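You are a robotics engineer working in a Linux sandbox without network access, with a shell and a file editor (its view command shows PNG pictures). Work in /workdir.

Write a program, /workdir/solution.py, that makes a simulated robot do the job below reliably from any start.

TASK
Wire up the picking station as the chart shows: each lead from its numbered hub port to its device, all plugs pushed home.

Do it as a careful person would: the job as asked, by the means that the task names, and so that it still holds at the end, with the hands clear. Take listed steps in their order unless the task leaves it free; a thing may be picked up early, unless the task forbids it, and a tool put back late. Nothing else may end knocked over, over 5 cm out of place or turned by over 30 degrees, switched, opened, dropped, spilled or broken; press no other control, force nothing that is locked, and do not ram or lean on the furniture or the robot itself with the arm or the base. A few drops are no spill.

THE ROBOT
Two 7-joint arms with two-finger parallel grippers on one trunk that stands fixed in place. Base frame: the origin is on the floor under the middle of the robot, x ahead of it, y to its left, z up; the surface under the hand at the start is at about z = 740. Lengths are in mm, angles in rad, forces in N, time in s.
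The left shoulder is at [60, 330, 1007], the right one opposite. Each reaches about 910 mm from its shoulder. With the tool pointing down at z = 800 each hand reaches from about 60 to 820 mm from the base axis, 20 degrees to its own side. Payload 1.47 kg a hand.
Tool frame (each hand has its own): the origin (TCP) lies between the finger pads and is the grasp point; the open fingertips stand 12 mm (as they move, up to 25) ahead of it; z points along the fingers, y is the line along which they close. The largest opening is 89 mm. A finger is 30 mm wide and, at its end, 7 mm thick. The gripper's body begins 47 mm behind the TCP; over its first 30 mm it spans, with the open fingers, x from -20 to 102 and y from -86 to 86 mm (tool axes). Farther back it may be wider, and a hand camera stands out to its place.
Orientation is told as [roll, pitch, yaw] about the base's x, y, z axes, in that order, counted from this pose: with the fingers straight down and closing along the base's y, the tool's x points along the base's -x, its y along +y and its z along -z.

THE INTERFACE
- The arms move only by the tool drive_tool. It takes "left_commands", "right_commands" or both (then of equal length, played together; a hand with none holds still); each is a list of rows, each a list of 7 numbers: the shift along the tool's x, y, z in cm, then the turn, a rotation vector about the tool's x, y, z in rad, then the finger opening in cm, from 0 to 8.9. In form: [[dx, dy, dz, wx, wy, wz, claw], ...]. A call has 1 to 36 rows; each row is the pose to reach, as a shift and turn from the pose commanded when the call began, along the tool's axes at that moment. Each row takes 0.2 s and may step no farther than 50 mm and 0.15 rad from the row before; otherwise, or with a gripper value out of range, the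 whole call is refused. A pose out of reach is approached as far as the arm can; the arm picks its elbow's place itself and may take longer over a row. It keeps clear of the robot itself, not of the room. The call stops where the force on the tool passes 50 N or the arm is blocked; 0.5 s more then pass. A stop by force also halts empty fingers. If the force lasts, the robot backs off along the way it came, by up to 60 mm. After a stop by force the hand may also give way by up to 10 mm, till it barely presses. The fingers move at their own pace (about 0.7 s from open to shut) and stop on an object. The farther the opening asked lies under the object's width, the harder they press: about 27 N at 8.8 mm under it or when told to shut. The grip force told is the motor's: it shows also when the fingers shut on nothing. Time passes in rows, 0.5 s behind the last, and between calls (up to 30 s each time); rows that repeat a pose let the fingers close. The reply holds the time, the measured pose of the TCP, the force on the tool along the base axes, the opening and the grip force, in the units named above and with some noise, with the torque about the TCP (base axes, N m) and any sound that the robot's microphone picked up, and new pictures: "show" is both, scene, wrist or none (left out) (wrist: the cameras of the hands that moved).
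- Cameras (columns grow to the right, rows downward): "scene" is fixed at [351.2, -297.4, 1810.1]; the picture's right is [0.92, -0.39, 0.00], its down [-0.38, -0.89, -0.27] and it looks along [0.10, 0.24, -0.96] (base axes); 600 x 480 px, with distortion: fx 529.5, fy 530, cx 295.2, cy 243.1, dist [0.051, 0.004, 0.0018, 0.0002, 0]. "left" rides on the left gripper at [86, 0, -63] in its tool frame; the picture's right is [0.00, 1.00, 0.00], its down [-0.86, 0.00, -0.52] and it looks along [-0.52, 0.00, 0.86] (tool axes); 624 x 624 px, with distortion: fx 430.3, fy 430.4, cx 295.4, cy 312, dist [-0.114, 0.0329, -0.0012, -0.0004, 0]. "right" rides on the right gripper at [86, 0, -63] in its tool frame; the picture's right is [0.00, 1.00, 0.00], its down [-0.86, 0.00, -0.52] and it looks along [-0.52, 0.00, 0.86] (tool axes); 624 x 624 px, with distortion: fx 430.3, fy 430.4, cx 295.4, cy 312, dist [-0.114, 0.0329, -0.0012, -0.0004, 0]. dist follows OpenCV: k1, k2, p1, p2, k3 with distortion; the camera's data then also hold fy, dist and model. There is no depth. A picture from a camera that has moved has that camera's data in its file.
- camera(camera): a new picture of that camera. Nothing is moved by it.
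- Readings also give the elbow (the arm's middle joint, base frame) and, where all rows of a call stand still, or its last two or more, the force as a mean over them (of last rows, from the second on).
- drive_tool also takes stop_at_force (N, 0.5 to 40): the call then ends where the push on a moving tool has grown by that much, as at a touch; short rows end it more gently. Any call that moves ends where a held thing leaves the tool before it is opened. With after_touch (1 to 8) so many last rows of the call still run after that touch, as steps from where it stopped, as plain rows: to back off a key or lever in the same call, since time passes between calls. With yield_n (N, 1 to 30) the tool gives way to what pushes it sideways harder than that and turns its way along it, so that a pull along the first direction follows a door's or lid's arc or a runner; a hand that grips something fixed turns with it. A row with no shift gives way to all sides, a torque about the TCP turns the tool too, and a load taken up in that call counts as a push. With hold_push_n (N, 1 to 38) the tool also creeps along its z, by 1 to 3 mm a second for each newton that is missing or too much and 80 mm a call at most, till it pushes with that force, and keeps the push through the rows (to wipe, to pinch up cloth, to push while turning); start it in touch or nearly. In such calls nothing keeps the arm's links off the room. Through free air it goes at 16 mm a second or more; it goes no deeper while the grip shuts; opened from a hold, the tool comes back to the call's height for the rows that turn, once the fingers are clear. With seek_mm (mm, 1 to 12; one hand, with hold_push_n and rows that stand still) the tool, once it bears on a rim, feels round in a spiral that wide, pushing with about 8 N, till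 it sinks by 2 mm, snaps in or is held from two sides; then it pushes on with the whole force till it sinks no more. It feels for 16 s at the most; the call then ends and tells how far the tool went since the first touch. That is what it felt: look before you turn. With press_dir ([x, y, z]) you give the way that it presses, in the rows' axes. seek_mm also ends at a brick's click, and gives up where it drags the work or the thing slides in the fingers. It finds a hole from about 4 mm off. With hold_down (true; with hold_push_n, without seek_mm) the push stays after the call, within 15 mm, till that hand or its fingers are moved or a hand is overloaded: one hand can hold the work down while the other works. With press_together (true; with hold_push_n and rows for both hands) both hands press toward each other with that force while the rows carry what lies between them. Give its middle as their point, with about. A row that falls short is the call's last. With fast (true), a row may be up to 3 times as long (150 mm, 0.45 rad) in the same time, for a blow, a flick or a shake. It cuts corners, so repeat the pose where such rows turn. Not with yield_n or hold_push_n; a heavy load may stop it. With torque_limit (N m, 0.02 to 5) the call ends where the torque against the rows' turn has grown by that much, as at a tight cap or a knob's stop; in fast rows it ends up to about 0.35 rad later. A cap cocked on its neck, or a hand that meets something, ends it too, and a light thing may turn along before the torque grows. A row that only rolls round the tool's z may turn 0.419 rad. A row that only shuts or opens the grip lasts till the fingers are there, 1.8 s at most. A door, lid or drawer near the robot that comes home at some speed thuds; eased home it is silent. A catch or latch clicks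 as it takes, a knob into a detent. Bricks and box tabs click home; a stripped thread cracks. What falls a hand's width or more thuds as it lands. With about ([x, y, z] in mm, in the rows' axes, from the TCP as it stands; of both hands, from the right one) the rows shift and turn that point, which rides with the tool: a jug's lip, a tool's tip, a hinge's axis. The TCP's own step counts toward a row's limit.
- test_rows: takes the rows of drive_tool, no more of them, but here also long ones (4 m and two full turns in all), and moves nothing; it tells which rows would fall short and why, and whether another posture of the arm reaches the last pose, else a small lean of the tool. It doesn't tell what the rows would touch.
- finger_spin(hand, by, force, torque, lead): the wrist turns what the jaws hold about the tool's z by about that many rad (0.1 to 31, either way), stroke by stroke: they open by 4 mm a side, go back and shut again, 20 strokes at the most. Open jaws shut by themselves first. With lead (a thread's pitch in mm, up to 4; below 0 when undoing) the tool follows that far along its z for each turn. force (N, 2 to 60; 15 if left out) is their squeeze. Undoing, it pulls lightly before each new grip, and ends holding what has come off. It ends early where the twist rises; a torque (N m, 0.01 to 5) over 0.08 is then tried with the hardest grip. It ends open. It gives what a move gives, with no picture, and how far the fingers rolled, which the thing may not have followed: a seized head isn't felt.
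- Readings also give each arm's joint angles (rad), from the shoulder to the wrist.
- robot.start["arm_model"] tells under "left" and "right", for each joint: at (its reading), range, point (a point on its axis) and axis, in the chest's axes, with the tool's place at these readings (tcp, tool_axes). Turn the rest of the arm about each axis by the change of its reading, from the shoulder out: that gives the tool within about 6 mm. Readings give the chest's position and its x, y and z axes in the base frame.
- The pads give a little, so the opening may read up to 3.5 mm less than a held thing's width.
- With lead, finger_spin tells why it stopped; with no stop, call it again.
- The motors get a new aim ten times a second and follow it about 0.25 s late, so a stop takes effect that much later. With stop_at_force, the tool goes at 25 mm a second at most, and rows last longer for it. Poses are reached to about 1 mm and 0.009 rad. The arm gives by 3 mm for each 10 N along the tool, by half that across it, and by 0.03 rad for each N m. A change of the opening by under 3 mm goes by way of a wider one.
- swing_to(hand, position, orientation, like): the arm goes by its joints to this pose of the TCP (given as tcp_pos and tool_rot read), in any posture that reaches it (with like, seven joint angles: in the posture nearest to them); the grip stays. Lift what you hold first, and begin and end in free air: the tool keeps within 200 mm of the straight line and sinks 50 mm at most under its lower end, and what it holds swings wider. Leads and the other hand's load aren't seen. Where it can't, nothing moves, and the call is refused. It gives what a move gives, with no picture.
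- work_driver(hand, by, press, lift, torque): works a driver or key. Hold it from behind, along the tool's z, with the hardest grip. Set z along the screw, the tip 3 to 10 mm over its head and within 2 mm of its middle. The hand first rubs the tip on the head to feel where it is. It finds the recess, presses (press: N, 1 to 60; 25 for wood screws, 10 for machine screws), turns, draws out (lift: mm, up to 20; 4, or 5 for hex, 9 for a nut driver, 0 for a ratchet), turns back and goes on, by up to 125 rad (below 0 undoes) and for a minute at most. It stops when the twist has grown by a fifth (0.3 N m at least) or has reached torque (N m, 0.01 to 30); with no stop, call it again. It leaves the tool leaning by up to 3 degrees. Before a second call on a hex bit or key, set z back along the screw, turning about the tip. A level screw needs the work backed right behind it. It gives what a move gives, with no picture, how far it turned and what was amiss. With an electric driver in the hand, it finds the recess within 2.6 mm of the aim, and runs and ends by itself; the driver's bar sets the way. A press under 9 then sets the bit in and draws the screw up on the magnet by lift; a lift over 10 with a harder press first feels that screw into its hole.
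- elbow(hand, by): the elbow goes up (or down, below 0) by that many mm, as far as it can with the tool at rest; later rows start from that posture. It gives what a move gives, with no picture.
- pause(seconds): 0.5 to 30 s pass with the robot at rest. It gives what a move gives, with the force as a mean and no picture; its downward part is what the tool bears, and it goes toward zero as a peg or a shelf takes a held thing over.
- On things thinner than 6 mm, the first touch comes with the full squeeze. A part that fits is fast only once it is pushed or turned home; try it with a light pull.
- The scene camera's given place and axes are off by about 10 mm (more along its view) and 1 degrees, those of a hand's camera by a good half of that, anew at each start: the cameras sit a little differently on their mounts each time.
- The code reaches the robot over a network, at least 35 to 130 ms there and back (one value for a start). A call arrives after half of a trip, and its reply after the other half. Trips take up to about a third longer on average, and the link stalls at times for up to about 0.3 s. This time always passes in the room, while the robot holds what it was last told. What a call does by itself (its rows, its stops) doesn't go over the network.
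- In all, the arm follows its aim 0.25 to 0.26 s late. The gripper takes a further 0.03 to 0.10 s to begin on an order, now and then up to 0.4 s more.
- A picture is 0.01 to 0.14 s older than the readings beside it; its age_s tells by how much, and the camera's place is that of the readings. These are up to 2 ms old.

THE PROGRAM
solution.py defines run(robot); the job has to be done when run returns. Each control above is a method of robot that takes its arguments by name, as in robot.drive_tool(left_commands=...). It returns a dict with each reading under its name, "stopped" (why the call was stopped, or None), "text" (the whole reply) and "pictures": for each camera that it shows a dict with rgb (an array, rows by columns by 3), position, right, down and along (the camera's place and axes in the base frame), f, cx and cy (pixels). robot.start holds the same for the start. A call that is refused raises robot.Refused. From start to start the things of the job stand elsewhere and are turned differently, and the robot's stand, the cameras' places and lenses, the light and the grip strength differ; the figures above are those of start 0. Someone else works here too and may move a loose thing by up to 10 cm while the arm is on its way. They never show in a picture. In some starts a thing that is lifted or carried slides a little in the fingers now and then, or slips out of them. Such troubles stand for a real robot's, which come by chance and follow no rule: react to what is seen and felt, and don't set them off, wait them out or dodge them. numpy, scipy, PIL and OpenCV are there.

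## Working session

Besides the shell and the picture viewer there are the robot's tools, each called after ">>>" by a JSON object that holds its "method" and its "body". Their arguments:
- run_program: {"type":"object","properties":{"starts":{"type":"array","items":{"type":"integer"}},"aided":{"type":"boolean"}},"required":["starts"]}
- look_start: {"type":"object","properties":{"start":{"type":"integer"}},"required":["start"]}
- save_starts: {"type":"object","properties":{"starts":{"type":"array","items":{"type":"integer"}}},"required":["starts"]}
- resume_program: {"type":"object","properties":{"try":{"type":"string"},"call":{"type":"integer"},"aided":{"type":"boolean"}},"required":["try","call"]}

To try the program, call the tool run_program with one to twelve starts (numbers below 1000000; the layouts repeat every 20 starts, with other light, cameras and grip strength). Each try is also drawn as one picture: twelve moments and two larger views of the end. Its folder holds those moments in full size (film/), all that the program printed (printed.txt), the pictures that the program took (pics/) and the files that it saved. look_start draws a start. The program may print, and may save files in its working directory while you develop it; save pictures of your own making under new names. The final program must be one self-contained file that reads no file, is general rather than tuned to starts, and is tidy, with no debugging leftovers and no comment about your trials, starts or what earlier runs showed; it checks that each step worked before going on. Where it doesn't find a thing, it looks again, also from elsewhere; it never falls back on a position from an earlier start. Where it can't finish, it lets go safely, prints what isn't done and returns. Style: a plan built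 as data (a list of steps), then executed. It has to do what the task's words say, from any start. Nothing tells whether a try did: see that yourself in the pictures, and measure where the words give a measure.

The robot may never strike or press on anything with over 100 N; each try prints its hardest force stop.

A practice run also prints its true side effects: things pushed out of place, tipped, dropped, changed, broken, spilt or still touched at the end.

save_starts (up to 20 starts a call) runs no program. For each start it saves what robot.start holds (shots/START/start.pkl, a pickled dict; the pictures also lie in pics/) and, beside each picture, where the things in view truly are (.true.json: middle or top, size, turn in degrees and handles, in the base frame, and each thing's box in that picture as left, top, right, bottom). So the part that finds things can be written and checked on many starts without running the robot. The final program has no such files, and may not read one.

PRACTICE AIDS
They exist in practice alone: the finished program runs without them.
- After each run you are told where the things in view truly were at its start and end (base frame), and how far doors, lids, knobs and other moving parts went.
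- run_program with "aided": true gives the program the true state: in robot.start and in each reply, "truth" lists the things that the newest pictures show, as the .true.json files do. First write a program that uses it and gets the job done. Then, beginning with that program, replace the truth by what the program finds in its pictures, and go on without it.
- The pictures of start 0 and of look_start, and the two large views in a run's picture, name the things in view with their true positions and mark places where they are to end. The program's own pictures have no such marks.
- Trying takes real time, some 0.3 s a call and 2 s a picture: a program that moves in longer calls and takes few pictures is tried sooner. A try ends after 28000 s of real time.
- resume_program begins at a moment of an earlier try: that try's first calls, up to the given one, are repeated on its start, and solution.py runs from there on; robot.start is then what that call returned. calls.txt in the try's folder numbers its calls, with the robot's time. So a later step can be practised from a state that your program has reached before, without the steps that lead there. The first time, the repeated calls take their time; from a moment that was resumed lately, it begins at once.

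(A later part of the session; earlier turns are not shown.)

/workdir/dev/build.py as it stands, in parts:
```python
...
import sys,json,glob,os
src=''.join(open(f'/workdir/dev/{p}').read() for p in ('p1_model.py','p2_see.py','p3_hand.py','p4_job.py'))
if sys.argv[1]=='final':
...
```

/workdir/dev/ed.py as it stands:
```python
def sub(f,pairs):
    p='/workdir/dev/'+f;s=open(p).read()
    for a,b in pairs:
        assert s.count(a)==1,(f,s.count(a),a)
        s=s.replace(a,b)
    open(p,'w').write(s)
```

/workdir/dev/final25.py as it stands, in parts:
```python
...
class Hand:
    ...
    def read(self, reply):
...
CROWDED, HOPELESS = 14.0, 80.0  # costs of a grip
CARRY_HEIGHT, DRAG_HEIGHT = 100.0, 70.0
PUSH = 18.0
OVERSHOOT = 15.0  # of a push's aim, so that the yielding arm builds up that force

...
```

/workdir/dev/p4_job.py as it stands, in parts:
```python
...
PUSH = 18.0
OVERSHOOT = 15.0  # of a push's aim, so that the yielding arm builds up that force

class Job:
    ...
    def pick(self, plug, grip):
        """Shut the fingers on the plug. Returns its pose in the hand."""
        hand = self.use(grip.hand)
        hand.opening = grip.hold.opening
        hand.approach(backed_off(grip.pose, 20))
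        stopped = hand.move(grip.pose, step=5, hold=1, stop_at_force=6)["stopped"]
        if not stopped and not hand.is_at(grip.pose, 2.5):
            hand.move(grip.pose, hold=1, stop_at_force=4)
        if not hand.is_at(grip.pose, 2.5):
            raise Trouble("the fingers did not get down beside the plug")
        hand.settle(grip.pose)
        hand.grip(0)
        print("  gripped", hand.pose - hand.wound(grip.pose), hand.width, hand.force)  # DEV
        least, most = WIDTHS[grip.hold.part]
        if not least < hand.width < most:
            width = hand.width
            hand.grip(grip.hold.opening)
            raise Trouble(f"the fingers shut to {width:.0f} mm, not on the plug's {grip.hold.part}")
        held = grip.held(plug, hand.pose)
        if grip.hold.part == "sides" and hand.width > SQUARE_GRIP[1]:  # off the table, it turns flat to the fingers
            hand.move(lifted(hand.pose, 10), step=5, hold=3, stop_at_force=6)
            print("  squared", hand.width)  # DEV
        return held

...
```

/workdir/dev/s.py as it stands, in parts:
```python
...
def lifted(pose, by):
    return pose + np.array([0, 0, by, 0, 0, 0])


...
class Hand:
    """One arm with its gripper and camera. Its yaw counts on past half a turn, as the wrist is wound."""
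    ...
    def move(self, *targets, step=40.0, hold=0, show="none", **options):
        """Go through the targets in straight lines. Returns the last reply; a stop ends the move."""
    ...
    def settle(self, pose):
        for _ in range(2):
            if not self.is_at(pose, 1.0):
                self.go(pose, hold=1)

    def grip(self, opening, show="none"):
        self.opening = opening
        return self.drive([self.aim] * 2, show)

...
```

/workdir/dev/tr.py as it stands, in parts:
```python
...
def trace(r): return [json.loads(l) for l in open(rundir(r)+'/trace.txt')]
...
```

>>> {"method": "resume_program", "body": {"try": "053_start413", "call": 1}}

```text
start 413: the program ran to its end; ended at 227 s after 82 calls; force stops 0; side effects: none; picture: runs/054_start413/film.png
truly, at the start (base frame, mm): blue lead middle [344.0, 272.0, 742.0]; blue plug middle [303.0, 159.0, 746.0], turned 171.0 degrees; blue plug middle [347.0, 152.0, 746.0], turned 171.0 degrees; red lead middle [499.0, 260.0, 742.0]; red plug middle [475.0, 141.0, 746.0], turned 179.0 degrees; red plug middle [519.0, 140.0, 746.0], turned 179.0 degrees; green lead middle [309.0, 32.0, 742.0]; green plug middle [273.0, -86.0, 746.0], turned 173.0 degrees; green plug middle [317.0, -91.0, 746.0], turned 173.0 degrees; orange lead middle [462.0, -144.0, 742.0]; orange plug middle [468.0, -24.0, 746.0], turned -14.0 degrees; orange plug middle [511.0, -35.0, 746.0], turned -13.0 degrees; white lead middle [282.0, -377.0, 742.0]; white plug middle [313.0, -258.0, 746.0], turned -25.0 degrees; white plug middle [353.0, -277.0, 746.0], turned -25.0 degrees; yellow lead middle [503.0, -313.0, 742.0]
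truly, at the end (base frame, mm): blue lead middle [344.0, 272.0, 742.0]; blue plug middle [303.0, 159.0, 746.0], turned 171.0 degrees; blue plug middle [347.0, 152.0, 746.0], turned 171.0 degrees; red lead middle [499.0, 260.0, 742.0]; red plug middle [475.0, 141.0, 746.0], turned 179.0 degrees; red plug middle [519.0, 140.0, 746.0], turned 179.0 degrees; green lead middle [309.0, 32.0, 742.0]; green plug middle [273.0, -86.0, 746.0], turned 173.0 degrees; green plug middle [317.0, -91.0, 746.0], turned 173.0 degrees; orange lead middle [444.0, -141.0, 742.0]; orange plug middle [468.0, -24.0, 746.0], turned -17.0 degrees; orange plug middle [507.0, -38.0, 746.0], turned -25.0 degrees; white lead middle [379.0, -383.0, 753.0]; white plug middle [316.0, -254.0, 746.0], turned -3.0 degrees; white plug middle [533.0, -345.0, 785.0], turned -90.0 degrees; yellow lead middle [437.0, -299.0, 762.0]
7]
calibration [545.06 -49.64 740.12   0.     0.    -0.14] 0.03 [ 1.56 -1.61  3.51  1.44 -2.38  7.37] [  0.75  -0.44 -10.55   0.74  -0.19   2.2 ] [3, 3, 3, 3, 5, 6, 6, 4, 4, 3, 3, 6, 6, 4]
== make_room ('yellow',) call 26 t 74.2
  room #27 gr[-272.1, -32.5, 6.5]r0.00p0.00h-97m0.16 gr[-228.5, -38.2, 6.5]r0.00p0.00h-97m0.17 wh[-193.1, -227.3, 6.5]r0.00p0.00h63m0.10 wh[-233.1, -208.7, 6.5]r0.00p0.00h62m0.13
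== wire ('yellow', ('HUB 6', 'SIGNAL LAMP')) call 27 t 79.1
  overview #28 ye[-92.2, -152.6, 6.5]r0.00p0.00h110m0.11 ye[-48.7, -140.5, 6.5]r0.00p0.00h108m0.14
  close #31 ye[-48.6, -141.5, 6.5]r0.00p0.00h107m0.12 ye[-92.0, -153.8, 6.5]r0.00p0.00h109m0.12
  grip SIGNAL LAMP right ends (4, -19.2) 50 [ 510.09 -182.75  768.1     0.      0.17   -2.84] 1.57 5.57 False
  gripped [-0.29 -0.45  0.6   0.   -0.    0.  ] 28.1 [ 0.15 -0.22  0.21]
  overview #40 ye[-120.5, -148.9, 6.5]r0.00p0.00h115m0.12 ye[-77.5, -136.7, 6.5]r0.00p0.00h113m0.13
  close #43 ye[-77.4, -137.5, 6.5]r0.00p0.00h111m0.10 ye[-120.5, -149.9, 6.5]r0.00p0.00h114m0.11
  grip SIGNAL LAMP right sides (-6.5, 0) 22 [ 466.82 -198.96  771.13    0.2     0.17   -1.2 ] 2.73 4.08 True
  gripped [ 0.38 -0.44  0.37  0.    0.    0.  ] 17.7 [-0.1   0.18  0.08]
   heard 50 snap
  pushed [ 0.73 -1.16 -0.37  0.   -0.01 -0.01] [-1.8 -1.3  1.2] snap True
  overview #53 ye[-120.6, -148.5, 6.5]r0.00p0.00h114m0.12
  close #56 ye[-120.3, -149.8, 6.5]r0.00p0.00h113m0.11
  grip HUB 6 right sides (-6.5, 0) 22 [ 433.59 -207.65  771.13   -0.2     0.17   -1.17] 7.48 8.9 True
  gripped [ 0.01 -0.05  0.67  0.    0.    0.  ] 17.7 [-0.06  0.03  2.57]
   heard 65 snap
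  pushed [-3.99  0.44  0.1   0.   -0.01  0.  ] [-1.8 -0.8  0.8] snap True
== wire ('white', ('FORCE SENSOR',)) call 67 t 185.7
  overview #68 wh[-193.1, -227.3, 6.5]r0.00p0.00h63m0.06 wh[-233.0, -208.7, 6.5]r0.00p0.00h63m0.09
  close #71 wh[-232.8, -208.9, 6.5]r0.00p0.00h65m0.07 wh[-193.0, -227.5, 6.5]r0.00p0.00h65m0.07
  grip FORCE SENSOR right sides (-6.5, 0) 27.0 [ 349.27 -283.14  767.62    0.      0.     -2.01] 0.72 2.04 True
  gripped [ 0.23  0.34 -0.12 -0.01  0.    0.  ] 17.2 [-0.13  0.31  0.  ]
   heard 79 snap
  pushed [ 0.67 -0.22 -0.2   0.   -0.01 -0.  ] [-2.4 -0.4 -0.1] snap True
== make_room ('orange',) call 81 t 224.8
  room #82 gr[-271.9, -32.7, 6.5]r0.00p0.00h-98m0.16 gr[-228.2, -38.0, 6.5]r0.00p0.00h-99m0.17 wh[-229.0, -205.4, 6.5]r0.00p0.00h85m0.16
== end () call 82 t 226.9
seated {'SIGNAL LAMP': 'yellow', 'HUB 6': 'yellow', 'FORCE SENSOR': 'white'}
```

```bash
cd /workdir/runs; paste <(awk '{printf "%s %s %.1f %s\n",$1,$2,$2-p,$4; p=$2}' 053_start413/calls.txt | sed -n 26,110p) <(awk '{printf "%s %s %.1f %s\n",$1,$2,$2-p,$4; p=$2}' 054_start413/calls.txt | sed -n 27,111p) | column -t | cut -c1-90; ls 053_start413/pics | grep png | tr '\n' ' '
```

```text
000_left.png 000_right.png 000_scene.png 004_left.png 005_left.png 007_left.png 008_left.png 009_left.png 013_left.png 014_left.png 020_right.png 021_right.png 022_right.png 024_right.png 025_right.png 028_right.png 029_right.png 030_right.png 039_right.png 041_right.png 042_right.png 044_right.png 045_right.png 057_right.png 058_right.png 060_right.png 061_right.png 075_right.png 076_right.png 077_right.png 079_right.png 094_right.png 096_right.png 097_right.png 098_right.png 111_right.png 113_right.png 114_right.png 115_right.png 127_right.png 128_right.png 130_right.png 131_right.png 132_right.png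 133_right.png 146_right.png 147_right.png 148_right.png 149_right.png 160_right.png 162_right.png 163_right.png 164_right.png 177_right.png 178_right.png 179_right.png 180_right.png 194_right.png 195_right.png 196_right.png 197_right.png 198_right.png 213_left.png 214_left.png 215_left.png 216_left.png 231_left.png 232_left.png 233_left.png 234_left.png 235_left.png 245_left.png 246_left.png 247_left.png 248_left.png 260_left.png 261_left.png 262_left.png 263_left.png 274_left.png 275_left.png 276_left.png 277_left.png 278_left.png 290_left.png 291_left.png 294_right.png 295_right.png 296_right.png 297_right.png 313_right.png 314_right.png 315_right.png 316_right.png 318_left.png 332_left.png 333_left.png 335_right.png 336_right.png bash: column: command not found
```

```bash
cd /workdir/runs; for d in 053_start413 054_start413; do awk '{printf "%s:%.1f%s ",$1,$2-p,($4=="drive_tool"?"":"("$4")"); p=$2}' $d/calls.txt | cut -c1-2400; echo; echo; done; cd ../dev; python3 - <<'E'
import json
for l in list(open('/workdir/runs/054_start413/trace.txt'))[26:66]:
    r=json.loads(l); print(r['n'],r['rows'],r['t'],r['opt'],r.get('tcp_pos'),r.get('width'),r.get('force'))
E
```

```text
1:5.1 2:1.2 3:2.4 4:2.1 5:2.0 6:2.3 7:1.7 8:5.2 9:1.4 10:1.7 11:3.7 12:2.5(swing_to) 13:4.9 14:1.6 15:2.1 16:1.8 17:2.5 18:1.7 19:5.3 20:1.3 21:1.7 22:4.5 23:3.4 24:4.4 25:1.0 26:3.6 27:4.6 28:5.7 29:1.3 30:4.5 31:1.5 32:1.5 33:4.2 34:4.3 35:1.8 36:1.2 37:2.0 38:1.2 39:1.3 40:3.7 41:1.6 42:4.5 43:1.5 44:1.5 45:2.3 46:4.2 47:0.9 48:1.7 49:1.2 50:13.1 51:2.0 52:3.8 53:1.2 54:2.8 55:2.4 56:4.4 57:1.6 58:1.4 59:2.0 60:4.3 61:1.8 62:1.0 63:1.0 64:0.9 65:6.8 66:1.3 67:1.4 68:1.2 69:1.4 70:3.7 71:4.0 72:2.7 73:1.5 74:1.5 75:1.8 76:4.3 77:1.0 78:1.6 79:1.1 80:10.1 81:2.2 82:3.8 83:1.2 84:3.0 85:1.5 86:3.4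 87:1.5 88:1.4 89:2.2 90:4.3 91:1.8 92:1.1 93:10.4 94:2.2 95:4.4 96:1.2 97:2.9 98:2.0 99:1.2 100:1.8 101:3.7 102:1.4 103:1.5 104:2.1 105:4.3 106:1.5 107:1.2 108:5.0 109:1.3 110:1.2 111:1.2 112:1.3 113:3.7 114:3.0 115:3.6 116:1.2 117:1.5 118:4.1 119:4.3 120:1.0 121:1.6 122:1.2 123:2.4 124:1.2 125:1.3 126:3.8 127:5.2 128:3.3 129:1.5 130:1.4 131:1.9 132:4.3 133:1.0 134:1.0 135:1.6 136:1.2 137:12.3 138:2.2 139:3.7 140:1.2 141:3.0 142:2.3 143:3.5 144:1.5 145:1.4 146:1.6 147:4.3 148:1.8 149:1.2 150:9.4 151:2.2 152:0.9 153:1.0 154:4.0 155:1.2 156:2.9 157:1.8 158:1.5 159:3.5 160:1.5 161:1.5 162:1.6 163:4.3 164:1.8 165:1.2 166:14.4 167:2.1 168:1.0 169:4.4 170:1.2 171:2.9 172:3.2 173:2.3(swing_to) 174:2.6 175:4.3 176:1.5 177:1.5 178:2.8 179:4.3 180:1.0 181:1.6 182:1.2 183:13.3 184:2.1 185:1.0 186:1.0 187:3.7 188:1.2 189:2.9 190:2.0 191:1.3 192:4.2 193:1.5 194:1.2 195:5.6 196:4.3 197:1.8 198:1.2 199:2.8 200:1.2 201:1.3 202:3.7 203:1.6 204:4.2 205:1.4 206:1.5 207:3.4 208:4.3 209:1.8 210:1.2 211:8.2 212:2.1 213:1.0 214:3.8 215:1.2 216:2.9 217:1.8 218:3.1 219:1.5 220:1.5 221:2.7 222:4.3 223:1.8 224:1.1 225:9.0 226:2.1 227:3.9 228:1.2 229:2.9 230:1.7 231:1.2 232:4.0 233:1.5 234:1.5 235:3.4 236:4.3 237:1.8 238:1.0 239:1.2 240:13.7 241:2.2 242:3.6 243:1.2 244:2.9 245:1.6 246:1.1 247:4.0 248:2.7(swing_to) 249:3.1 250:3.5 251:1.4 252:1.5 253:5.1 254:3.9 255:4.3 256:1.0 257:0.9 258:1.6 259:1.4 260:15.8 261:2.2 262:4.2 263:1.2 264:2.9 265:3.8 266:3.3 267:2.9 268:1.6 269:1.5 270:4.7 271:4.1 272:4.7 273:3.4 274:4.3 275:1.5 276:1.2 277:13.0 278:2.1 279:4.3 280:1.2 281:2.9 282:5.0 283:1.2 284:2.5 285:2.1 286:3.6 287:2.9 288:2.1 289:4.3 290:1.8 


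1:5.1 2:0.1(camera) 3:1.3 4:2.4 5:2.1 6:1.9 7:2.5 8:1.6 9:5.3 10:1.4 11:1.7 12:3.6 13:2.5(swing_to) 14:4.8 15:1.6 16:2.1 17:1.8 18:2.5 19:1.6 20:5.2 21:1.4 22:1.7 23:4.1 24:3.3 25:4.4 26:3.7 27:4.5 28:4.9 29:1.2 30:4.3 31:1.4 32:1.5 33:3.8 34:4.3 35:1.6 36:1.2 37:2.0 38:1.2 39:1.4 40:3.7 41:1.5 42:4.5 43:1.5 44:1.5 45:2.3 46:4.1 47:1.8 48:1.1 49:13.1 50:2.0 51:4.1 52:1.6 53:2.7 54:2.4 55:4.5 56:1.4 57:1.5 58:2.3 59:4.2 60:1.8 61:1.0 62:1.1 63:6.9 64:2.0 65:0.9 66:3.3 67:1.1 68:2.8 69:1.6 70:3.4 71:1.4 72:1.5 73:1.9 74:4.3 75:1.5 76:1.1 77:1.2 78:10.4 79:2.2 80:4.5 81:1.2 82:2.9 83:2.1 


27 14 79.1 {'show': 'wrist'} [475.2, -298.9, 999.9] 87.6 [0.6, 1.3, 0.0]
28 2 80.3 {'show': 'wrist'} [475.2, -299.3, 999.8] 87.6 [-0.9, 0.2, 0.0]
29 16 84.6 {'show': 'wrist'} [541.2, -163.6, 870.8] 27.3 [0.7, -0.1, -0.7]
30 4 86.0 {'show': 'wrist'} [512.5, -243.4, 855.0] 27.3 [0.4, -0.4, -0.5]
31 4 87.5 {'show': 'wrist'} [441.2, -197.2, 853.7] 27.3 [0.4, 0.5, -0.4]
32 13 91.3 {'show': 'none'} [506.1, -183.4, 875.4] 50.4 [0.9, -0.3, 0.7]
33 10 95.6 {'show': 'none', 'stop_at_force': 10} [507.1, -183.4, 787.4] 50.4 [-1.0, -0.4, 1.0]
34 5 97.2 {'show': 'none', 'stop_at_force': 6} [510.7, -183.1, 768.3] 50.0 [-0.6, 0.1, -0.4]
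35 2 98.4 {'show': 'none'} [509.8, -183.2, 768.7] 28.1 [0.7, 0.7, 0.1]
36 7 100.4 {'show': 'none', 'stop_at_force': 5} [479.0, -182.6, 768.8] 28.1 [0.4, -0.6, 0.1]
37 2 101.6 {'show': 'none'} [479.4, -182.2, 769.1] 49.8 [-0.3, 0.0, -0.1]
38 4 103.0 {'show': 'none', 'stop_at_force': 6} [476.3, -182.8, 787.0] 49.8 [0.9, -1.0, -0.3]
39 4 106.7 {'show': 'none', 'stop_at_force': 4} [475.5, -183.4, 855.8] 49.8 [0.0, -0.4, -0.1]
40 5 108.2 {'show': 'wrist'} [474.4, -193.0, 999.7] 87.9 [0.2, -0.4, -0.6]
41 17 112.7 {'show': 'wrist'} [512.7, -155.3, 862.6] 26.9 [0.3, 0.6, 0.3]
42 4 114.2 {'show': 'wrist'} [490.0, -236.6, 855.2] 26.9 [0.6, 0.9, 0.2]
43 4 115.7 {'show': 'wrist'} [412.4, -197.0, 855.7] 26.9 [-0.7, -0.7, 0.4]
44 3 118.0 {'show': 'none'} [464.4, -203.1, 874.4] 21.5 [0.2, 0.2, 0.1]
45 10 122.1 {'show': 'none', 'stop_at_force': 10} [463.7, -203.8, 790.3] 21.5 [0.6, 0.6, 0.2]
46 6 123.9 {'show': 'none', 'stop_at_force': 6} [467.2, -199.4, 771.4] 21.5 [1.2, 0.1, 1.0]
47 2 125.0 {'show': 'none'} [467.2, -199.4, 771.5] 17.7 [-0.6, -0.3, 1.2]
48 22 138.1 {'show': 'none', 'stop_at_force': 6} [504.8, -434.2, 840.4] 17.7 [-0.5, 0.1, -0.7]
49 4 140.1 {'show': 'none', 'stop_at_force': 6} [504.7, -434.4, 811.2] 17.7 [0.8, 0.2, 0.3]
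50 22 144.2 {'show': 'none', 'stop_at_force': 18.0} [520.5, -435.8, 810.1] 17.7 [-1.8, -1.3, 1.2]
51 2 145.8 {'show': 'none'} [520.5, -435.8, 810.1] 26.5 [0.1, 0.2, 0.6]
52 4 148.5 {'show': 'none', 'stop_at_force': 4} [520.7, -434.5, 855.2] 26.5 [0.5, -0.4, -0.5]
53 9 150.9 {'show': 'wrist'} [473.6, -186.7, 999.7] 88.2 [0.3, -0.6, 0.3]
54 17 155.4 {'show': 'wrist'} [471.1, -167.9, 855.1] 26.7 [0.3, 0.1, 0.4]
55 4 156.8 {'show': 'wrist'} [446.3, -249.7, 855.7] 26.7 [0.0, -1.1, 0.5]
56 4 158.3 {'show': 'wrist'} [370.9, -211.0, 854.7] 26.7 [-0.2, 0.3, 0.1]
57 3 160.6 {'show': 'none'} [439.1, -208.0, 875.2] 21.4 [-0.1, 0.6, 0.0]
58 10 164.8 {'show': 'none', 'stop_at_force': 10} [438.4, -209.0, 791.0] 21.4 [-0.3, 0.3, 0.7]
59 6 166.6 {'show': 'none', 'stop_at_force': 6} [433.3, -207.8, 772.1] 21.9 [-0.9, 0.0, 2.4]
60 2 167.6 {'show': 'none'} [433.4, -207.8, 772.1] 21.9 [-0.7, -0.1, 3.3]
61 2 168.7 {'show': 'none'} [433.6, -207.7, 771.8] 17.7 [0.4, 0.5, 3.3]
62 22 175.6 {'show': 'none', 'stop_at_force': 6} [505.6, -164.9, 838.8] 17.2 [0.4, -0.4, -0.5]
63 4 177.6 {'show': 'none', 'stop_at_force': 6} [505.4, -165.6, 810.0] 17.2 [0.0, -1.1, -0.2]
64 2 178.5 {'show': 'none'} [505.9, -164.7, 810.0] 17.2 [-0.2, -0.8, 0.2]
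65 22 181.8 {'show': 'none', 'stop_at_force': 18.0} [516.3, -164.5, 810.9] 17.2 [-1.8, -0.8, 0.8]
66 2 182.9 {'show': 'none'} [516.5, -164.4, 810.5] 27.3 [0.3, -0.2, 0.4]
```

```bash
cd /workdir; cat > solution.py <<'E'
def run(robot):
    print(robot.start["text"])
E
```

```text
(no output)
```

>>> {"method": "resume_program", "body": {"try": "053_start413", "call": 65}}

```text
start 413: the program ran to its end; ended at 180 s after 0 calls; force stops 1, the hardest at 50 N; side effects: wr yellow lead a is still touched; picture: runs/055_start413/film.png
truly, at the start (base frame, mm): blue lead middle [344.0, 272.0, 742.0]; blue plug middle [303.0, 159.0, 746.0], turned 171.0 degrees; blue plug middle [347.0, 152.0, 746.0], turned 171.0 degrees; red lead middle [499.0, 260.0, 742.0]; red plug middle [475.0, 141.0, 746.0], turned 179.0 degrees; red plug middle [519.0, 140.0, 746.0], turned 179.0 degrees; green lead middle [309.0, 32.0, 742.0]; green plug middle [273.0, -86.0, 746.0], turned 173.0 degrees; green plug middle [317.0, -91.0, 746.0], turned 173.0 degrees; orange lead middle [462.0, -144.0, 742.0]; orange plug middle [468.0, -24.0, 746.0], turned -14.0 degrees; orange plug middle [511.0, -35.0, 746.0], turned -13.0 degrees; white lead middle [282.0, -377.0, 742.0]; white plug middle [313.0, -258.0, 746.0], turned -25.0 degrees; white plug middle [353.0, -277.0, 746.0], turned -25.0 degrees; yellow lead middle [503.0, -313.0, 742.0]
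truly, at the end (base frame, mm): blue lead middle [344.0, 272.0, 742.0]; blue plug middle [303.0, 159.0, 746.0], turned 171.0 degrees; blue plug middle [347.0, 152.0, 746.0], turned 171.0 degrees; red lead middle [499.0, 260.0, 742.0]; red plug middle [475.0, 141.0, 746.0], turned 179.0 degrees; red plug middle [519.0, 140.0, 746.0], turned 179.0 degrees; green lead middle [309.0, 32.0, 742.0]; green plug middle [273.0, -86.0, 746.0], turned 173.0 degrees; green plug middle [317.0, -91.0, 746.0], turned 173.0 degrees; orange lead middle [446.0, -142.0, 742.0]; orange plug middle [468.0, -24.0, 746.0], turned -15.0 degrees; orange plug middle [507.0, -38.0, 746.0], turned -23.0 degrees; white lead middle [282.0, -377.0, 742.0]; white plug middle [313.0, -258.0, 746.0], turned -25.0 degrees; white plug middle [353.0, -277.0, 746.0], turned -25.0 degrees; yellow lead middle [413.0, -412.0, 759.0]
time_s: 179.8
left_tcp_pos: [380.0, 510.2, 1080.0]
left_tool_rot: [0.002, -0.004, -3.138]
left_force: [-0.8, 0.1, 0.5]
left_wrist_torque: [0.02, 0.01, 0.01]
left_width: 88.9
left_grasp_force: 0.1
left_joint angles: [-0.51, -0.374, -0.002, 2.086, -0.002, 1.431, -0.508]
left_elbow: [8.7, 300.0, 1297.7]
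right_tcp_pos: [455.4, -305.1, 793.3]
right_tool_rot: [-0.002, 0.173, -1.195]
right_force: [-0.2, -0.2, 0.3]
right_wrist_torque: [-0.01, 0.01, -0.03]
right_width: 16.6
right_grasp_force: 21.9
right_joint angles: [1.059, 0.258, -1.047, 2.428, 0.59, 0.737, -2.398]
right_elbow: [149.0, -266.7, 1284.2]
right joints allow a turn about the tool's z of: [5.934, -0.698]
chest position: [-0.0, -0.1, 1006.9]
chest axes: [[1.0, 0.0, 0.0], [0.0, 1.0, 0.0], [0.0, 0.0, 1.0]]
stops so far: 1, the hardest at 50 N
```

>>> {"method": "resume_program", "body": {"try": "053_start413", "call": 63}}

```text
start 413: the program ran to its end; ended at 172 s after 0 calls; force stops 0; side effects: wr yellow lead a is still touched; wr orange lead is still touched; picture: runs/056_start413/film.png
truly, at the start (base frame, mm): blue lead middle [344.0, 272.0, 742.0]; blue plug middle [303.0, 159.0, 746.0], turned 171.0 degrees; blue plug middle [347.0, 152.0, 746.0], turned 171.0 degrees; red lead middle [499.0, 260.0, 742.0]; red plug middle [475.0, 141.0, 746.0], turned 179.0 degrees; red plug middle [519.0, 140.0, 746.0], turned 179.0 degrees; green lead middle [309.0, 32.0, 742.0]; green plug middle [273.0, -86.0, 746.0], turned 173.0 degrees; green plug middle [317.0, -91.0, 746.0], turned 173.0 degrees; orange lead middle [462.0, -144.0, 742.0]; orange plug middle [468.0, -24.0, 746.0], turned -14.0 degrees; orange plug middle [511.0, -35.0, 746.0], turned -13.0 degrees; white lead middle [282.0, -377.0, 742.0]; white plug middle [313.0, -258.0, 746.0], turned -25.0 degrees; white plug middle [353.0, -277.0, 746.0], turned -25.0 degrees; yellow lead middle [503.0, -313.0, 742.0]
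truly, at the end (base frame, mm): blue lead middle [344.0, 272.0, 742.0]; blue plug middle [303.0, 159.0, 746.0], turned 171.0 degrees; blue plug middle [347.0, 152.0, 746.0], turned 171.0 degrees; red lead middle [499.0, 260.0, 742.0]; red plug middle [475.0, 141.0, 746.0], turned 179.0 degrees; red plug middle [519.0, 140.0, 746.0], turned 179.0 degrees; green lead middle [309.0, 32.0, 742.0]; green plug middle [273.0, -86.0, 746.0], turned 173.0 degrees; green plug middle [317.0, -91.0, 746.0], turned 173.0 degrees; orange lead middle [446.0, -141.0, 742.0]; orange plug middle [468.0, -24.0, 746.0], turned -15.0 degrees; orange plug middle [508.0, -36.0, 746.0], turned -26.0 degrees; white lead middle [282.0, -377.0, 742.0]; white plug middle [313.0, -258.0, 746.0], turned -25.0 degrees; white plug middle [353.0, -277.0, 746.0], turned -25.0 degrees; yellow lead middle [401.0, -360.0, 752.0]
time_s: 172.1
left_tcp_pos: [379.9, 510.2, 1080.0]
left_tool_rot: [0.002, -0.004, -3.138]
left_force: [-0.8, 0.1, 0.5]
left_wrist_torque: [0.02, 0.01, 0.01]
left_width: 88.9
left_grasp_force: 0.1
left_joint angles: [-0.51, -0.374, -0.002, 2.086, -0.002, 1.431, -0.508]
left_elbow: [8.7, 300.0, 1297.7]
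right_tcp_pos: [425.9, -195.6, 769.1]
right_tool_rot: [0.005, 0.167, -1.194]
right_force: [0.9, -1.8, 12.1]
right_wrist_torque: [-0.09, -0.29, -0.06]
right_width: 27.0
right_grasp_force: 0.9
right_joint angles: [1.26, 0.272, -0.927, 2.492, 0.717, 0.607, -2.217]
right_elbow: [133.0, -240.7, 1281.2]
right joints allow a turn about the tool's z of: [5.585, -0.873]
chest position: [-0.1, -0.1, 1006.9]
chest axes: [[1.0, 0.0, 0.0002], [0.0, 1.0, 0.0], [-0.0002, 0.0, 1.0]]
```

>>> {"method": "resume_program", "body": {"try": "053_start413", "call": 64}}

```text
start 413: the program ran to its end; ended at 173 s after 0 calls; force stops 1, the hardest at 50 N; side effects: wr yellow lead a is still touched; picture: runs/057_start413/film.png
truly, at the start (base frame, mm): blue lead middle [344.0, 272.0, 742.0]; blue plug middle [303.0, 159.0, 746.0], turned 171.0 degrees; blue plug middle [347.0, 152.0, 746.0], turned 171.0 degrees; red lead middle [499.0, 260.0, 742.0]; red plug middle [475.0, 141.0, 746.0], turned 179.0 degrees; red plug middle [519.0, 140.0, 746.0], turned 179.0 degrees; green lead middle [309.0, 32.0, 742.0]; green plug middle [273.0, -86.0, 746.0], turned 173.0 degrees; green plug middle [317.0, -91.0, 746.0], turned 173.0 degrees; orange lead middle [462.0, -144.0, 742.0]; orange plug middle [468.0, -24.0, 746.0], turned -14.0 degrees; orange plug middle [511.0, -35.0, 746.0], turned -13.0 degrees; white lead middle [282.0, -377.0, 742.0]; white plug middle [313.0, -258.0, 746.0], turned -25.0 degrees; white plug middle [353.0, -277.0, 746.0], turned -25.0 degrees; yellow lead middle [503.0, -313.0, 742.0]
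truly, at the end (base frame, mm): blue lead middle [344.0, 272.0, 742.0]; blue plug middle [303.0, 159.0, 746.0], turned 171.0 degrees; blue plug middle [347.0, 152.0, 746.0], turned 171.0 degrees; red lead middle [499.0, 260.0, 742.0]; red plug middle [475.0, 141.0, 746.0], turned 179.0 degrees; red plug middle [519.0, 140.0, 746.0], turned 179.0 degrees; green lead middle [309.0, 32.0, 742.0]; green plug middle [273.0, -86.0, 746.0], turned 173.0 degrees; green plug middle [317.0, -91.0, 746.0], turned 173.0 degrees; orange lead middle [446.0, -141.0, 742.0]; orange plug middle [468.0, -24.0, 746.0], turned -15.0 degrees; orange plug middle [508.0, -36.0, 746.0], turned -25.0 degrees; white lead middle [282.0, -377.0, 742.0]; white plug middle [313.0, -258.0, 746.0], turned -25.0 degrees; white plug middle [353.0, -277.0, 746.0], turned -25.0 degrees; yellow lead middle [408.0, -357.0, 752.0]
time_s: 173.0
left_tcp_pos: [380.0, 510.2, 1080.0]
left_tool_rot: [0.002, -0.004, -3.138]
left_force: [-0.8, 0.0, 0.5]
left_mean force: [0.25, 0.03, 0.11]
left_wrist_torque: [0.02, 0.0, -0.03]
left_width: 88.9
left_grasp_force: 0.1
left_joint angles: [-0.51, -0.374, -0.002, 2.086, -0.002, 1.431, -0.508]
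left_elbow: [8.6, 300.8, 1296.9]
right_tcp_pos: [424.6, -195.2, 767.5]
right_tool_rot: [0.0, 0.173, -1.197]
right_force: [-0.5, 0.2, -0.3]
right_mean force: [0.85, -1.0, 11.49]
right_wrist_torque: [-0.03, 0.0, -0.01]
right_width: 17.5
right_grasp_force: 3.9
right_joint angles: [1.251, 0.278, -0.918, 2.491, 0.726, 0.614, -2.222]
right_elbow: [136.3, -238.4, 1281.3]
right joints allow a turn about the tool's z of: [5.585, -0.873]
chest position: [-0.0, -0.1, 1006.9]
chest axes: [[1.0, 0.0, 0.0001], [0.0, 1.0, 0.0], [-0.0001, 0.0, 1.0]]
stops so far: 1, the hardest at 50 N
stopped in row 1 (right hand): the force on the tool passed its limit at 50 N (the readings are from after the stop); the commanded pose is now the measured one
```

```bash
cd /workdir/dev; cp final25.py ../solution.py; python3 - <<'E'
import json,glob
n=0
for f in sorted(glob.glob('/workdir/runs/0[2-5]*/trace.txt')):
    R=[json.loads(l) for l in open(f)]
    for a,b in zip(R,R[1:]):
        if b['name']=='drive_tool' and b['rows']==2 and a['side']==b['side'] and 'width' in a and 'width' in b and a['width']-b['width']>2.5 and b['tcp_pos'][2]<780 and not b['opt'].get('stop_at_force'):
            n+=1
            fa=a.get('mean force',a['force']); fb=b.get('mean force',b['force'])
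            if fa[2]>2.5 or fb[2]>4 or b['stopped']: print(f.split('/')[3],b['n'],'z',a['tcp_pos'][2],'before',fa[2],'after',fb[2],b['force'][2],'w',a['width'],b['width'],b['stopped'] and b['stopped'][:50])
print(n)
E
```

```text
020_start103 222 z 771.2 before 4.6 after 4.68 3.9 w 22.1 17.8 None
023_start105 283 z 770.8 before 2.9 after 5.03 6.2 w 12.0 0.2 None
023_start111 156 z 768.2 before 3.7 after 3.42 3.9 w 26.9 17.2 None
023_start112 338 z 770.3 before 7.3 after 8.88 8.2 w 21.8 17.8 None
023_start112 356 z 771.2 before 5.2 after 4.47 4.4 w 22.0 18.1 None
023_start112 377 z 770.7 before 11.2 after 11.16 11.7 w 27.8 17.3 None
023_start112 407 z 771.4 before 6.8 after 7.12 7.1 w 22.4 16.8 None
023_start112 570 z 771.3 before 9.0 after 8.48 8.3 w 22.6 17.4 None
026_start105 223 z 768.2 before 3.6 after 2.66 3.1 w 19.6 4.2 None
027_start112 245 z 775.5 before 4.0 after 2.41 2.7 w 20.0 0.0 None
030_start133 147 z 769.1 before -0.1 after 4.25 5.4 w 49.4 28.4 None
039_start192 267 z 772.6 before 2.6 after 1.33 1.8 w 20.5 0.0 None
039_start192 282 z 769.1 before 3.5 after 2.58 2.2 w 20.2 3.5 None
054_start413 61 z 772.1 before 3.3 after 2.57 3.3 w 21.9 17.7 None
808
```

```bash
cd /workdir/dev; python3 - <<'E'
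from ed import sub
sub('p4_job.py',[
("""        hand.settle(grip.pose)
        hand.grip(0)
""","""        hand.settle(grip.pose)
        if hand.force[2] > 5:  # a fingertip stands on a cable and could jam on it
            hand.move(lifted(hand.pose, 1.5), hold=2)
        hand.grip(0)
""")])
E
python3 build.py final; cat >> ../solution.py <<'E'

def run(robot):
    hand = Hand(robot, "right"); hand.opening = 27
    print(hand.pose, hand.force)
    if hand.force[2] > 5:
        hand.move(lifted(hand.pose, 1.5), hold=2)
    print(hand.pose, hand.force)
    print(hand.grip(0)["stopped"], hand.pose, hand.force, hand.width)
    print(hand.move(lifted(hand.pose, 30), step=5, hold=2, show="wrist")["stopped"], hand.pose, hand.force, hand.width)
E
```

```text
(no output)
```

>>> {"method": "resume_program", "body": {"try": "053_start413", "call": 63}}

```text
start 413: the program ran to its end; ended at 177 s after 3 calls; force stops 0; side effects: wr yellow lead a is still touched; picture: runs/058_start413/film.png
truly, at the start (base frame, mm): blue lead middle [344.0, 272.0, 742.0]; blue plug middle [303.0, 159.0, 746.0], turned 171.0 degrees; blue plug middle [347.0, 152.0, 746.0], turned 171.0 degrees; red lead middle [499.0, 260.0, 742.0]; red plug middle [475.0, 141.0, 746.0], turned 179.0 degrees; red plug middle [519.0, 140.0, 746.0], turned 179.0 degrees; green lead middle [309.0, 32.0, 742.0]; green plug middle [273.0, -86.0, 746.0], turned 173.0 degrees; green plug middle [317.0, -91.0, 746.0], turned 173.0 degrees; orange lead middle [462.0, -144.0, 742.0]; orange plug middle [468.0, -24.0, 746.0], turned -14.0 degrees; orange plug middle [511.0, -35.0, 746.0], turned -13.0 degrees; white lead middle [282.0, -377.0, 742.0]; white plug middle [313.0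, -258.0, 746.0], turned -25.0 degrees; white plug middle [353.0, -277.0, 746.0], turned -25.0 degrees; yellow lead middle [503.0, -313.0, 742.0]
truly, at the end (base frame, mm): blue lead middle [344.0, 272.0, 742.0]; blue plug middle [303.0, 159.0, 746.0], turned 171.0 degrees; blue plug middle [347.0, 152.0, 746.0], turned 171.0 degrees; red lead middle [499.0, 260.0, 742.0]; red plug middle [475.0, 141.0, 746.0], turned 179.0 degrees; red plug middle [519.0, 140.0, 746.0], turned 179.0 degrees; green lead middle [309.0, 32.0, 742.0]; green plug middle [273.0, -86.0, 746.0], turned 173.0 degrees; green plug middle [317.0, -91.0, 746.0], turned 173.0 degrees; orange lead middle [446.0, -141.0, 742.0]; orange plug middle [468.0, -24.0, 746.0], turned -15.0 degrees; orange plug middle [508.0, -36.0, 746.0], turned -25.0 degrees; white lead middle [282.0, -377.0, 742.0]; white plug middle [313.0, -258.0, 746.0], turned -25.0 degrees; white plug middle [353.0, -277.0, 746.0], turned -25.0 degrees; yellow lead middle [408.0, -356.0, 761.0]
[ 4.259e+02 -1.956e+02  7.691e+02  5.000e-03  1.670e-01 -1.194e+00] [ 0.9 -1.8 12.1]
[ 4.258e+02 -1.956e+02  7.693e+02  4.000e-03  1.690e-01 -1.194e+00] [ 1.78 -1.55  9.33]
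None [ 4.235e+02 -1.947e+02  7.674e+02 -9.000e-03  1.780e-01 -1.197e+00] [ 0.26 -0.38  6.21] 17.2
None [ 4.218e+02 -1.950e+02  7.959e+02 -1.200e-02  1.800e-01 -1.197e+00] [-0.12  0.19  0.27] 17.2
```

```bash
cd /workdir/dev; python3 - <<'E'
from ed import sub
sub('p4_job.py',[
("""        if hand.force[2] > 5:  # a fingertip stands on a cable and could jam on it
            hand.move(lifted(hand.pose, 1.5), hold=2)
""","""        if hand.force[2] > 4:  # a fingertip bears on a cable and could jam on it
            hand.move(lifted(hand.aim, GIVE * hand.force[2]), hold=2)
"""),
("OVERSHOOT = 15.0  #","GIVE = 0.4  # of the arm and a cable under the fingers, in mm for each N\nOVERSHOOT = 15.0  #"),
])
E
python3 build.py final; cat >> ../solution.py <<'E'

def run(robot):
    np.set_printoptions(precision=2, suppress=True)
    hand = Hand(robot, "right"); hand.opening = 27
    print(hand.pose, hand.force)
    if hand.force[2] > 4:
        hand.move(lifted(hand.aim, GIVE * hand.force[2]), hold=2)
    print(hand.pose, hand.force)
    print(hand.grip(0)["stopped"], hand.pose, hand.force, hand.width)
    print(hand.move(lifted(hand.pose, 30), step=5, hold=2, show="wrist")["stopped"], hand.pose, hand.force, hand.width)
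E
```

```text
(no output)
```

>>> {"method": "resume_program", "body": {"try": "053_start413", "call": 63}}

```text
start 413: the program ran to its end; ended at 177 s after 3 calls; force stops 0; side effects: wr yellow lead a is still touched; picture: runs/059_start413/film.png
truly, at the start (base frame, mm): blue lead middle [344.0, 272.0, 742.0]; blue plug middle [303.0, 159.0, 746.0], turned 171.0 degrees; blue plug middle [347.0, 152.0, 746.0], turned 171.0 degrees; red lead middle [499.0, 260.0, 742.0]; red plug middle [475.0, 141.0, 746.0], turned 179.0 degrees; red plug middle [519.0, 140.0, 746.0], turned 179.0 degrees; green lead middle [309.0, 32.0, 742.0]; green plug middle [273.0, -86.0, 746.0], turned 173.0 degrees; green plug middle [317.0, -91.0, 746.0], turned 173.0 degrees; orange lead middle [462.0, -144.0, 742.0]; orange plug middle [468.0, -24.0, 746.0], turned -14.0 degrees; orange plug middle [511.0, -35.0, 746.0], turned -13.0 degrees; white lead middle [282.0, -377.0, 742.0]; white plug middle [313.0, -258.0, 746.0], turned -25.0 degrees; white plug middle [353.0, -277.0, 746.0], turned -25.0 degrees; yellow lead middle [503.0, -313.0, 742.0]
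truly, at the end (base frame, mm): blue lead middle [344.0, 272.0, 742.0]; blue plug middle [303.0, 159.0, 746.0], turned 171.0 degrees; blue plug middle [347.0, 152.0, 746.0], turned 171.0 degrees; red lead middle [499.0, 260.0, 742.0]; red plug middle [475.0, 141.0, 746.0], turned 179.0 degrees; red plug middle [519.0, 140.0, 746.0], turned 179.0 degrees; green lead middle [309.0, 32.0, 742.0]; green plug middle [273.0, -86.0, 746.0], turned 173.0 degrees; green plug middle [317.0, -91.0, 746.0], turned 173.0 degrees; orange lead middle [446.0, -141.0, 742.0]; orange plug middle [468.0, -24.0, 746.0], turned -15.0 degrees; orange plug middle [508.0, -37.0, 746.0], turned -24.0 degrees; white lead middle [282.0, -377.0, 742.0]; white plug middle [313.0, -258.0, 746.0], turned -25.0 degrees; white plug middle [353.0, -277.0, 746.0], turned -25.0 degrees; yellow lead middle [408.0, -356.0, 761.0]
[ 425.9  -195.6   769.1     0.01    0.17   -1.19] [ 0.9 -1.8 12.1]
[ 422.1  -194.9   768.8    -0.01    0.17   -1.19] [0.09 0.25 0.24]
None [ 422.1  -194.9   768.7    -0.01    0.17   -1.19] [-0.03 -0.12  0.27] 17.2
None [ 421.8  -195.4   799.2    -0.01    0.17   -1.19] [-0.33 -0.06  0.06] 17.2
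```

```bash
cd /workdir/dev; python3 - <<'E'
from ed import sub
sub('p4_job.py',[
("GIVE = 0.4  # of the arm and a cable under the fingers, in mm for each N\n",""),
("CARRY_HEIGHT, DRAG_HEIGHT = 100.0, 70.0\n","CARRY_HEIGHT, DRAG_HEIGHT = 100.0, 70.0\nGIVE = 0.4  # of the arm and of a cable under the fingers, in mm for each N\n"),
])
E
python3 build.py final; cp ../solution.py final26.py; mkdir -p old26; cp p*.py old26/; diff final25.py final26.py; awk 'length>120' ../solution.py; python3 -c "import ast;ast.parse(open('/workdir/solution.py').read())"; tail -22 ../solution.py; md5sum ../solution.py
```

```text
1069a1070
> GIVE = 0.4  # of the arm and of a cable under the fingers, in mm for each N
1373a1375,1376
>         if hand.force[2] > 4:  # a fingertip bears on a cable and could jam on it
>             hand.move(lifted(hand.aim, GIVE * hand.force[2]), hold=2)

def execute(job, step):
    """Returns whether the step went through."""
    for _ in range(step.tries):
        try:
            getattr(job, step.name)(*step.arguments)
            return True
        except Trouble as trouble:
            job.recover(trouble)
    return False


def run(robot):
    job = Job(robot)
    plan = make_plan()
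    for step in plan:
        if not execute(job, step) and step.vital:
            break
    for colour, sockets in CHART.items():
        for socket in sockets:
            if socket not in job.seated:
                print(f"Not done: the {colour} lead is not plugged into {socket}")
c614658923e42a5ed1c24afe08dd7c98  ../solution.py
```

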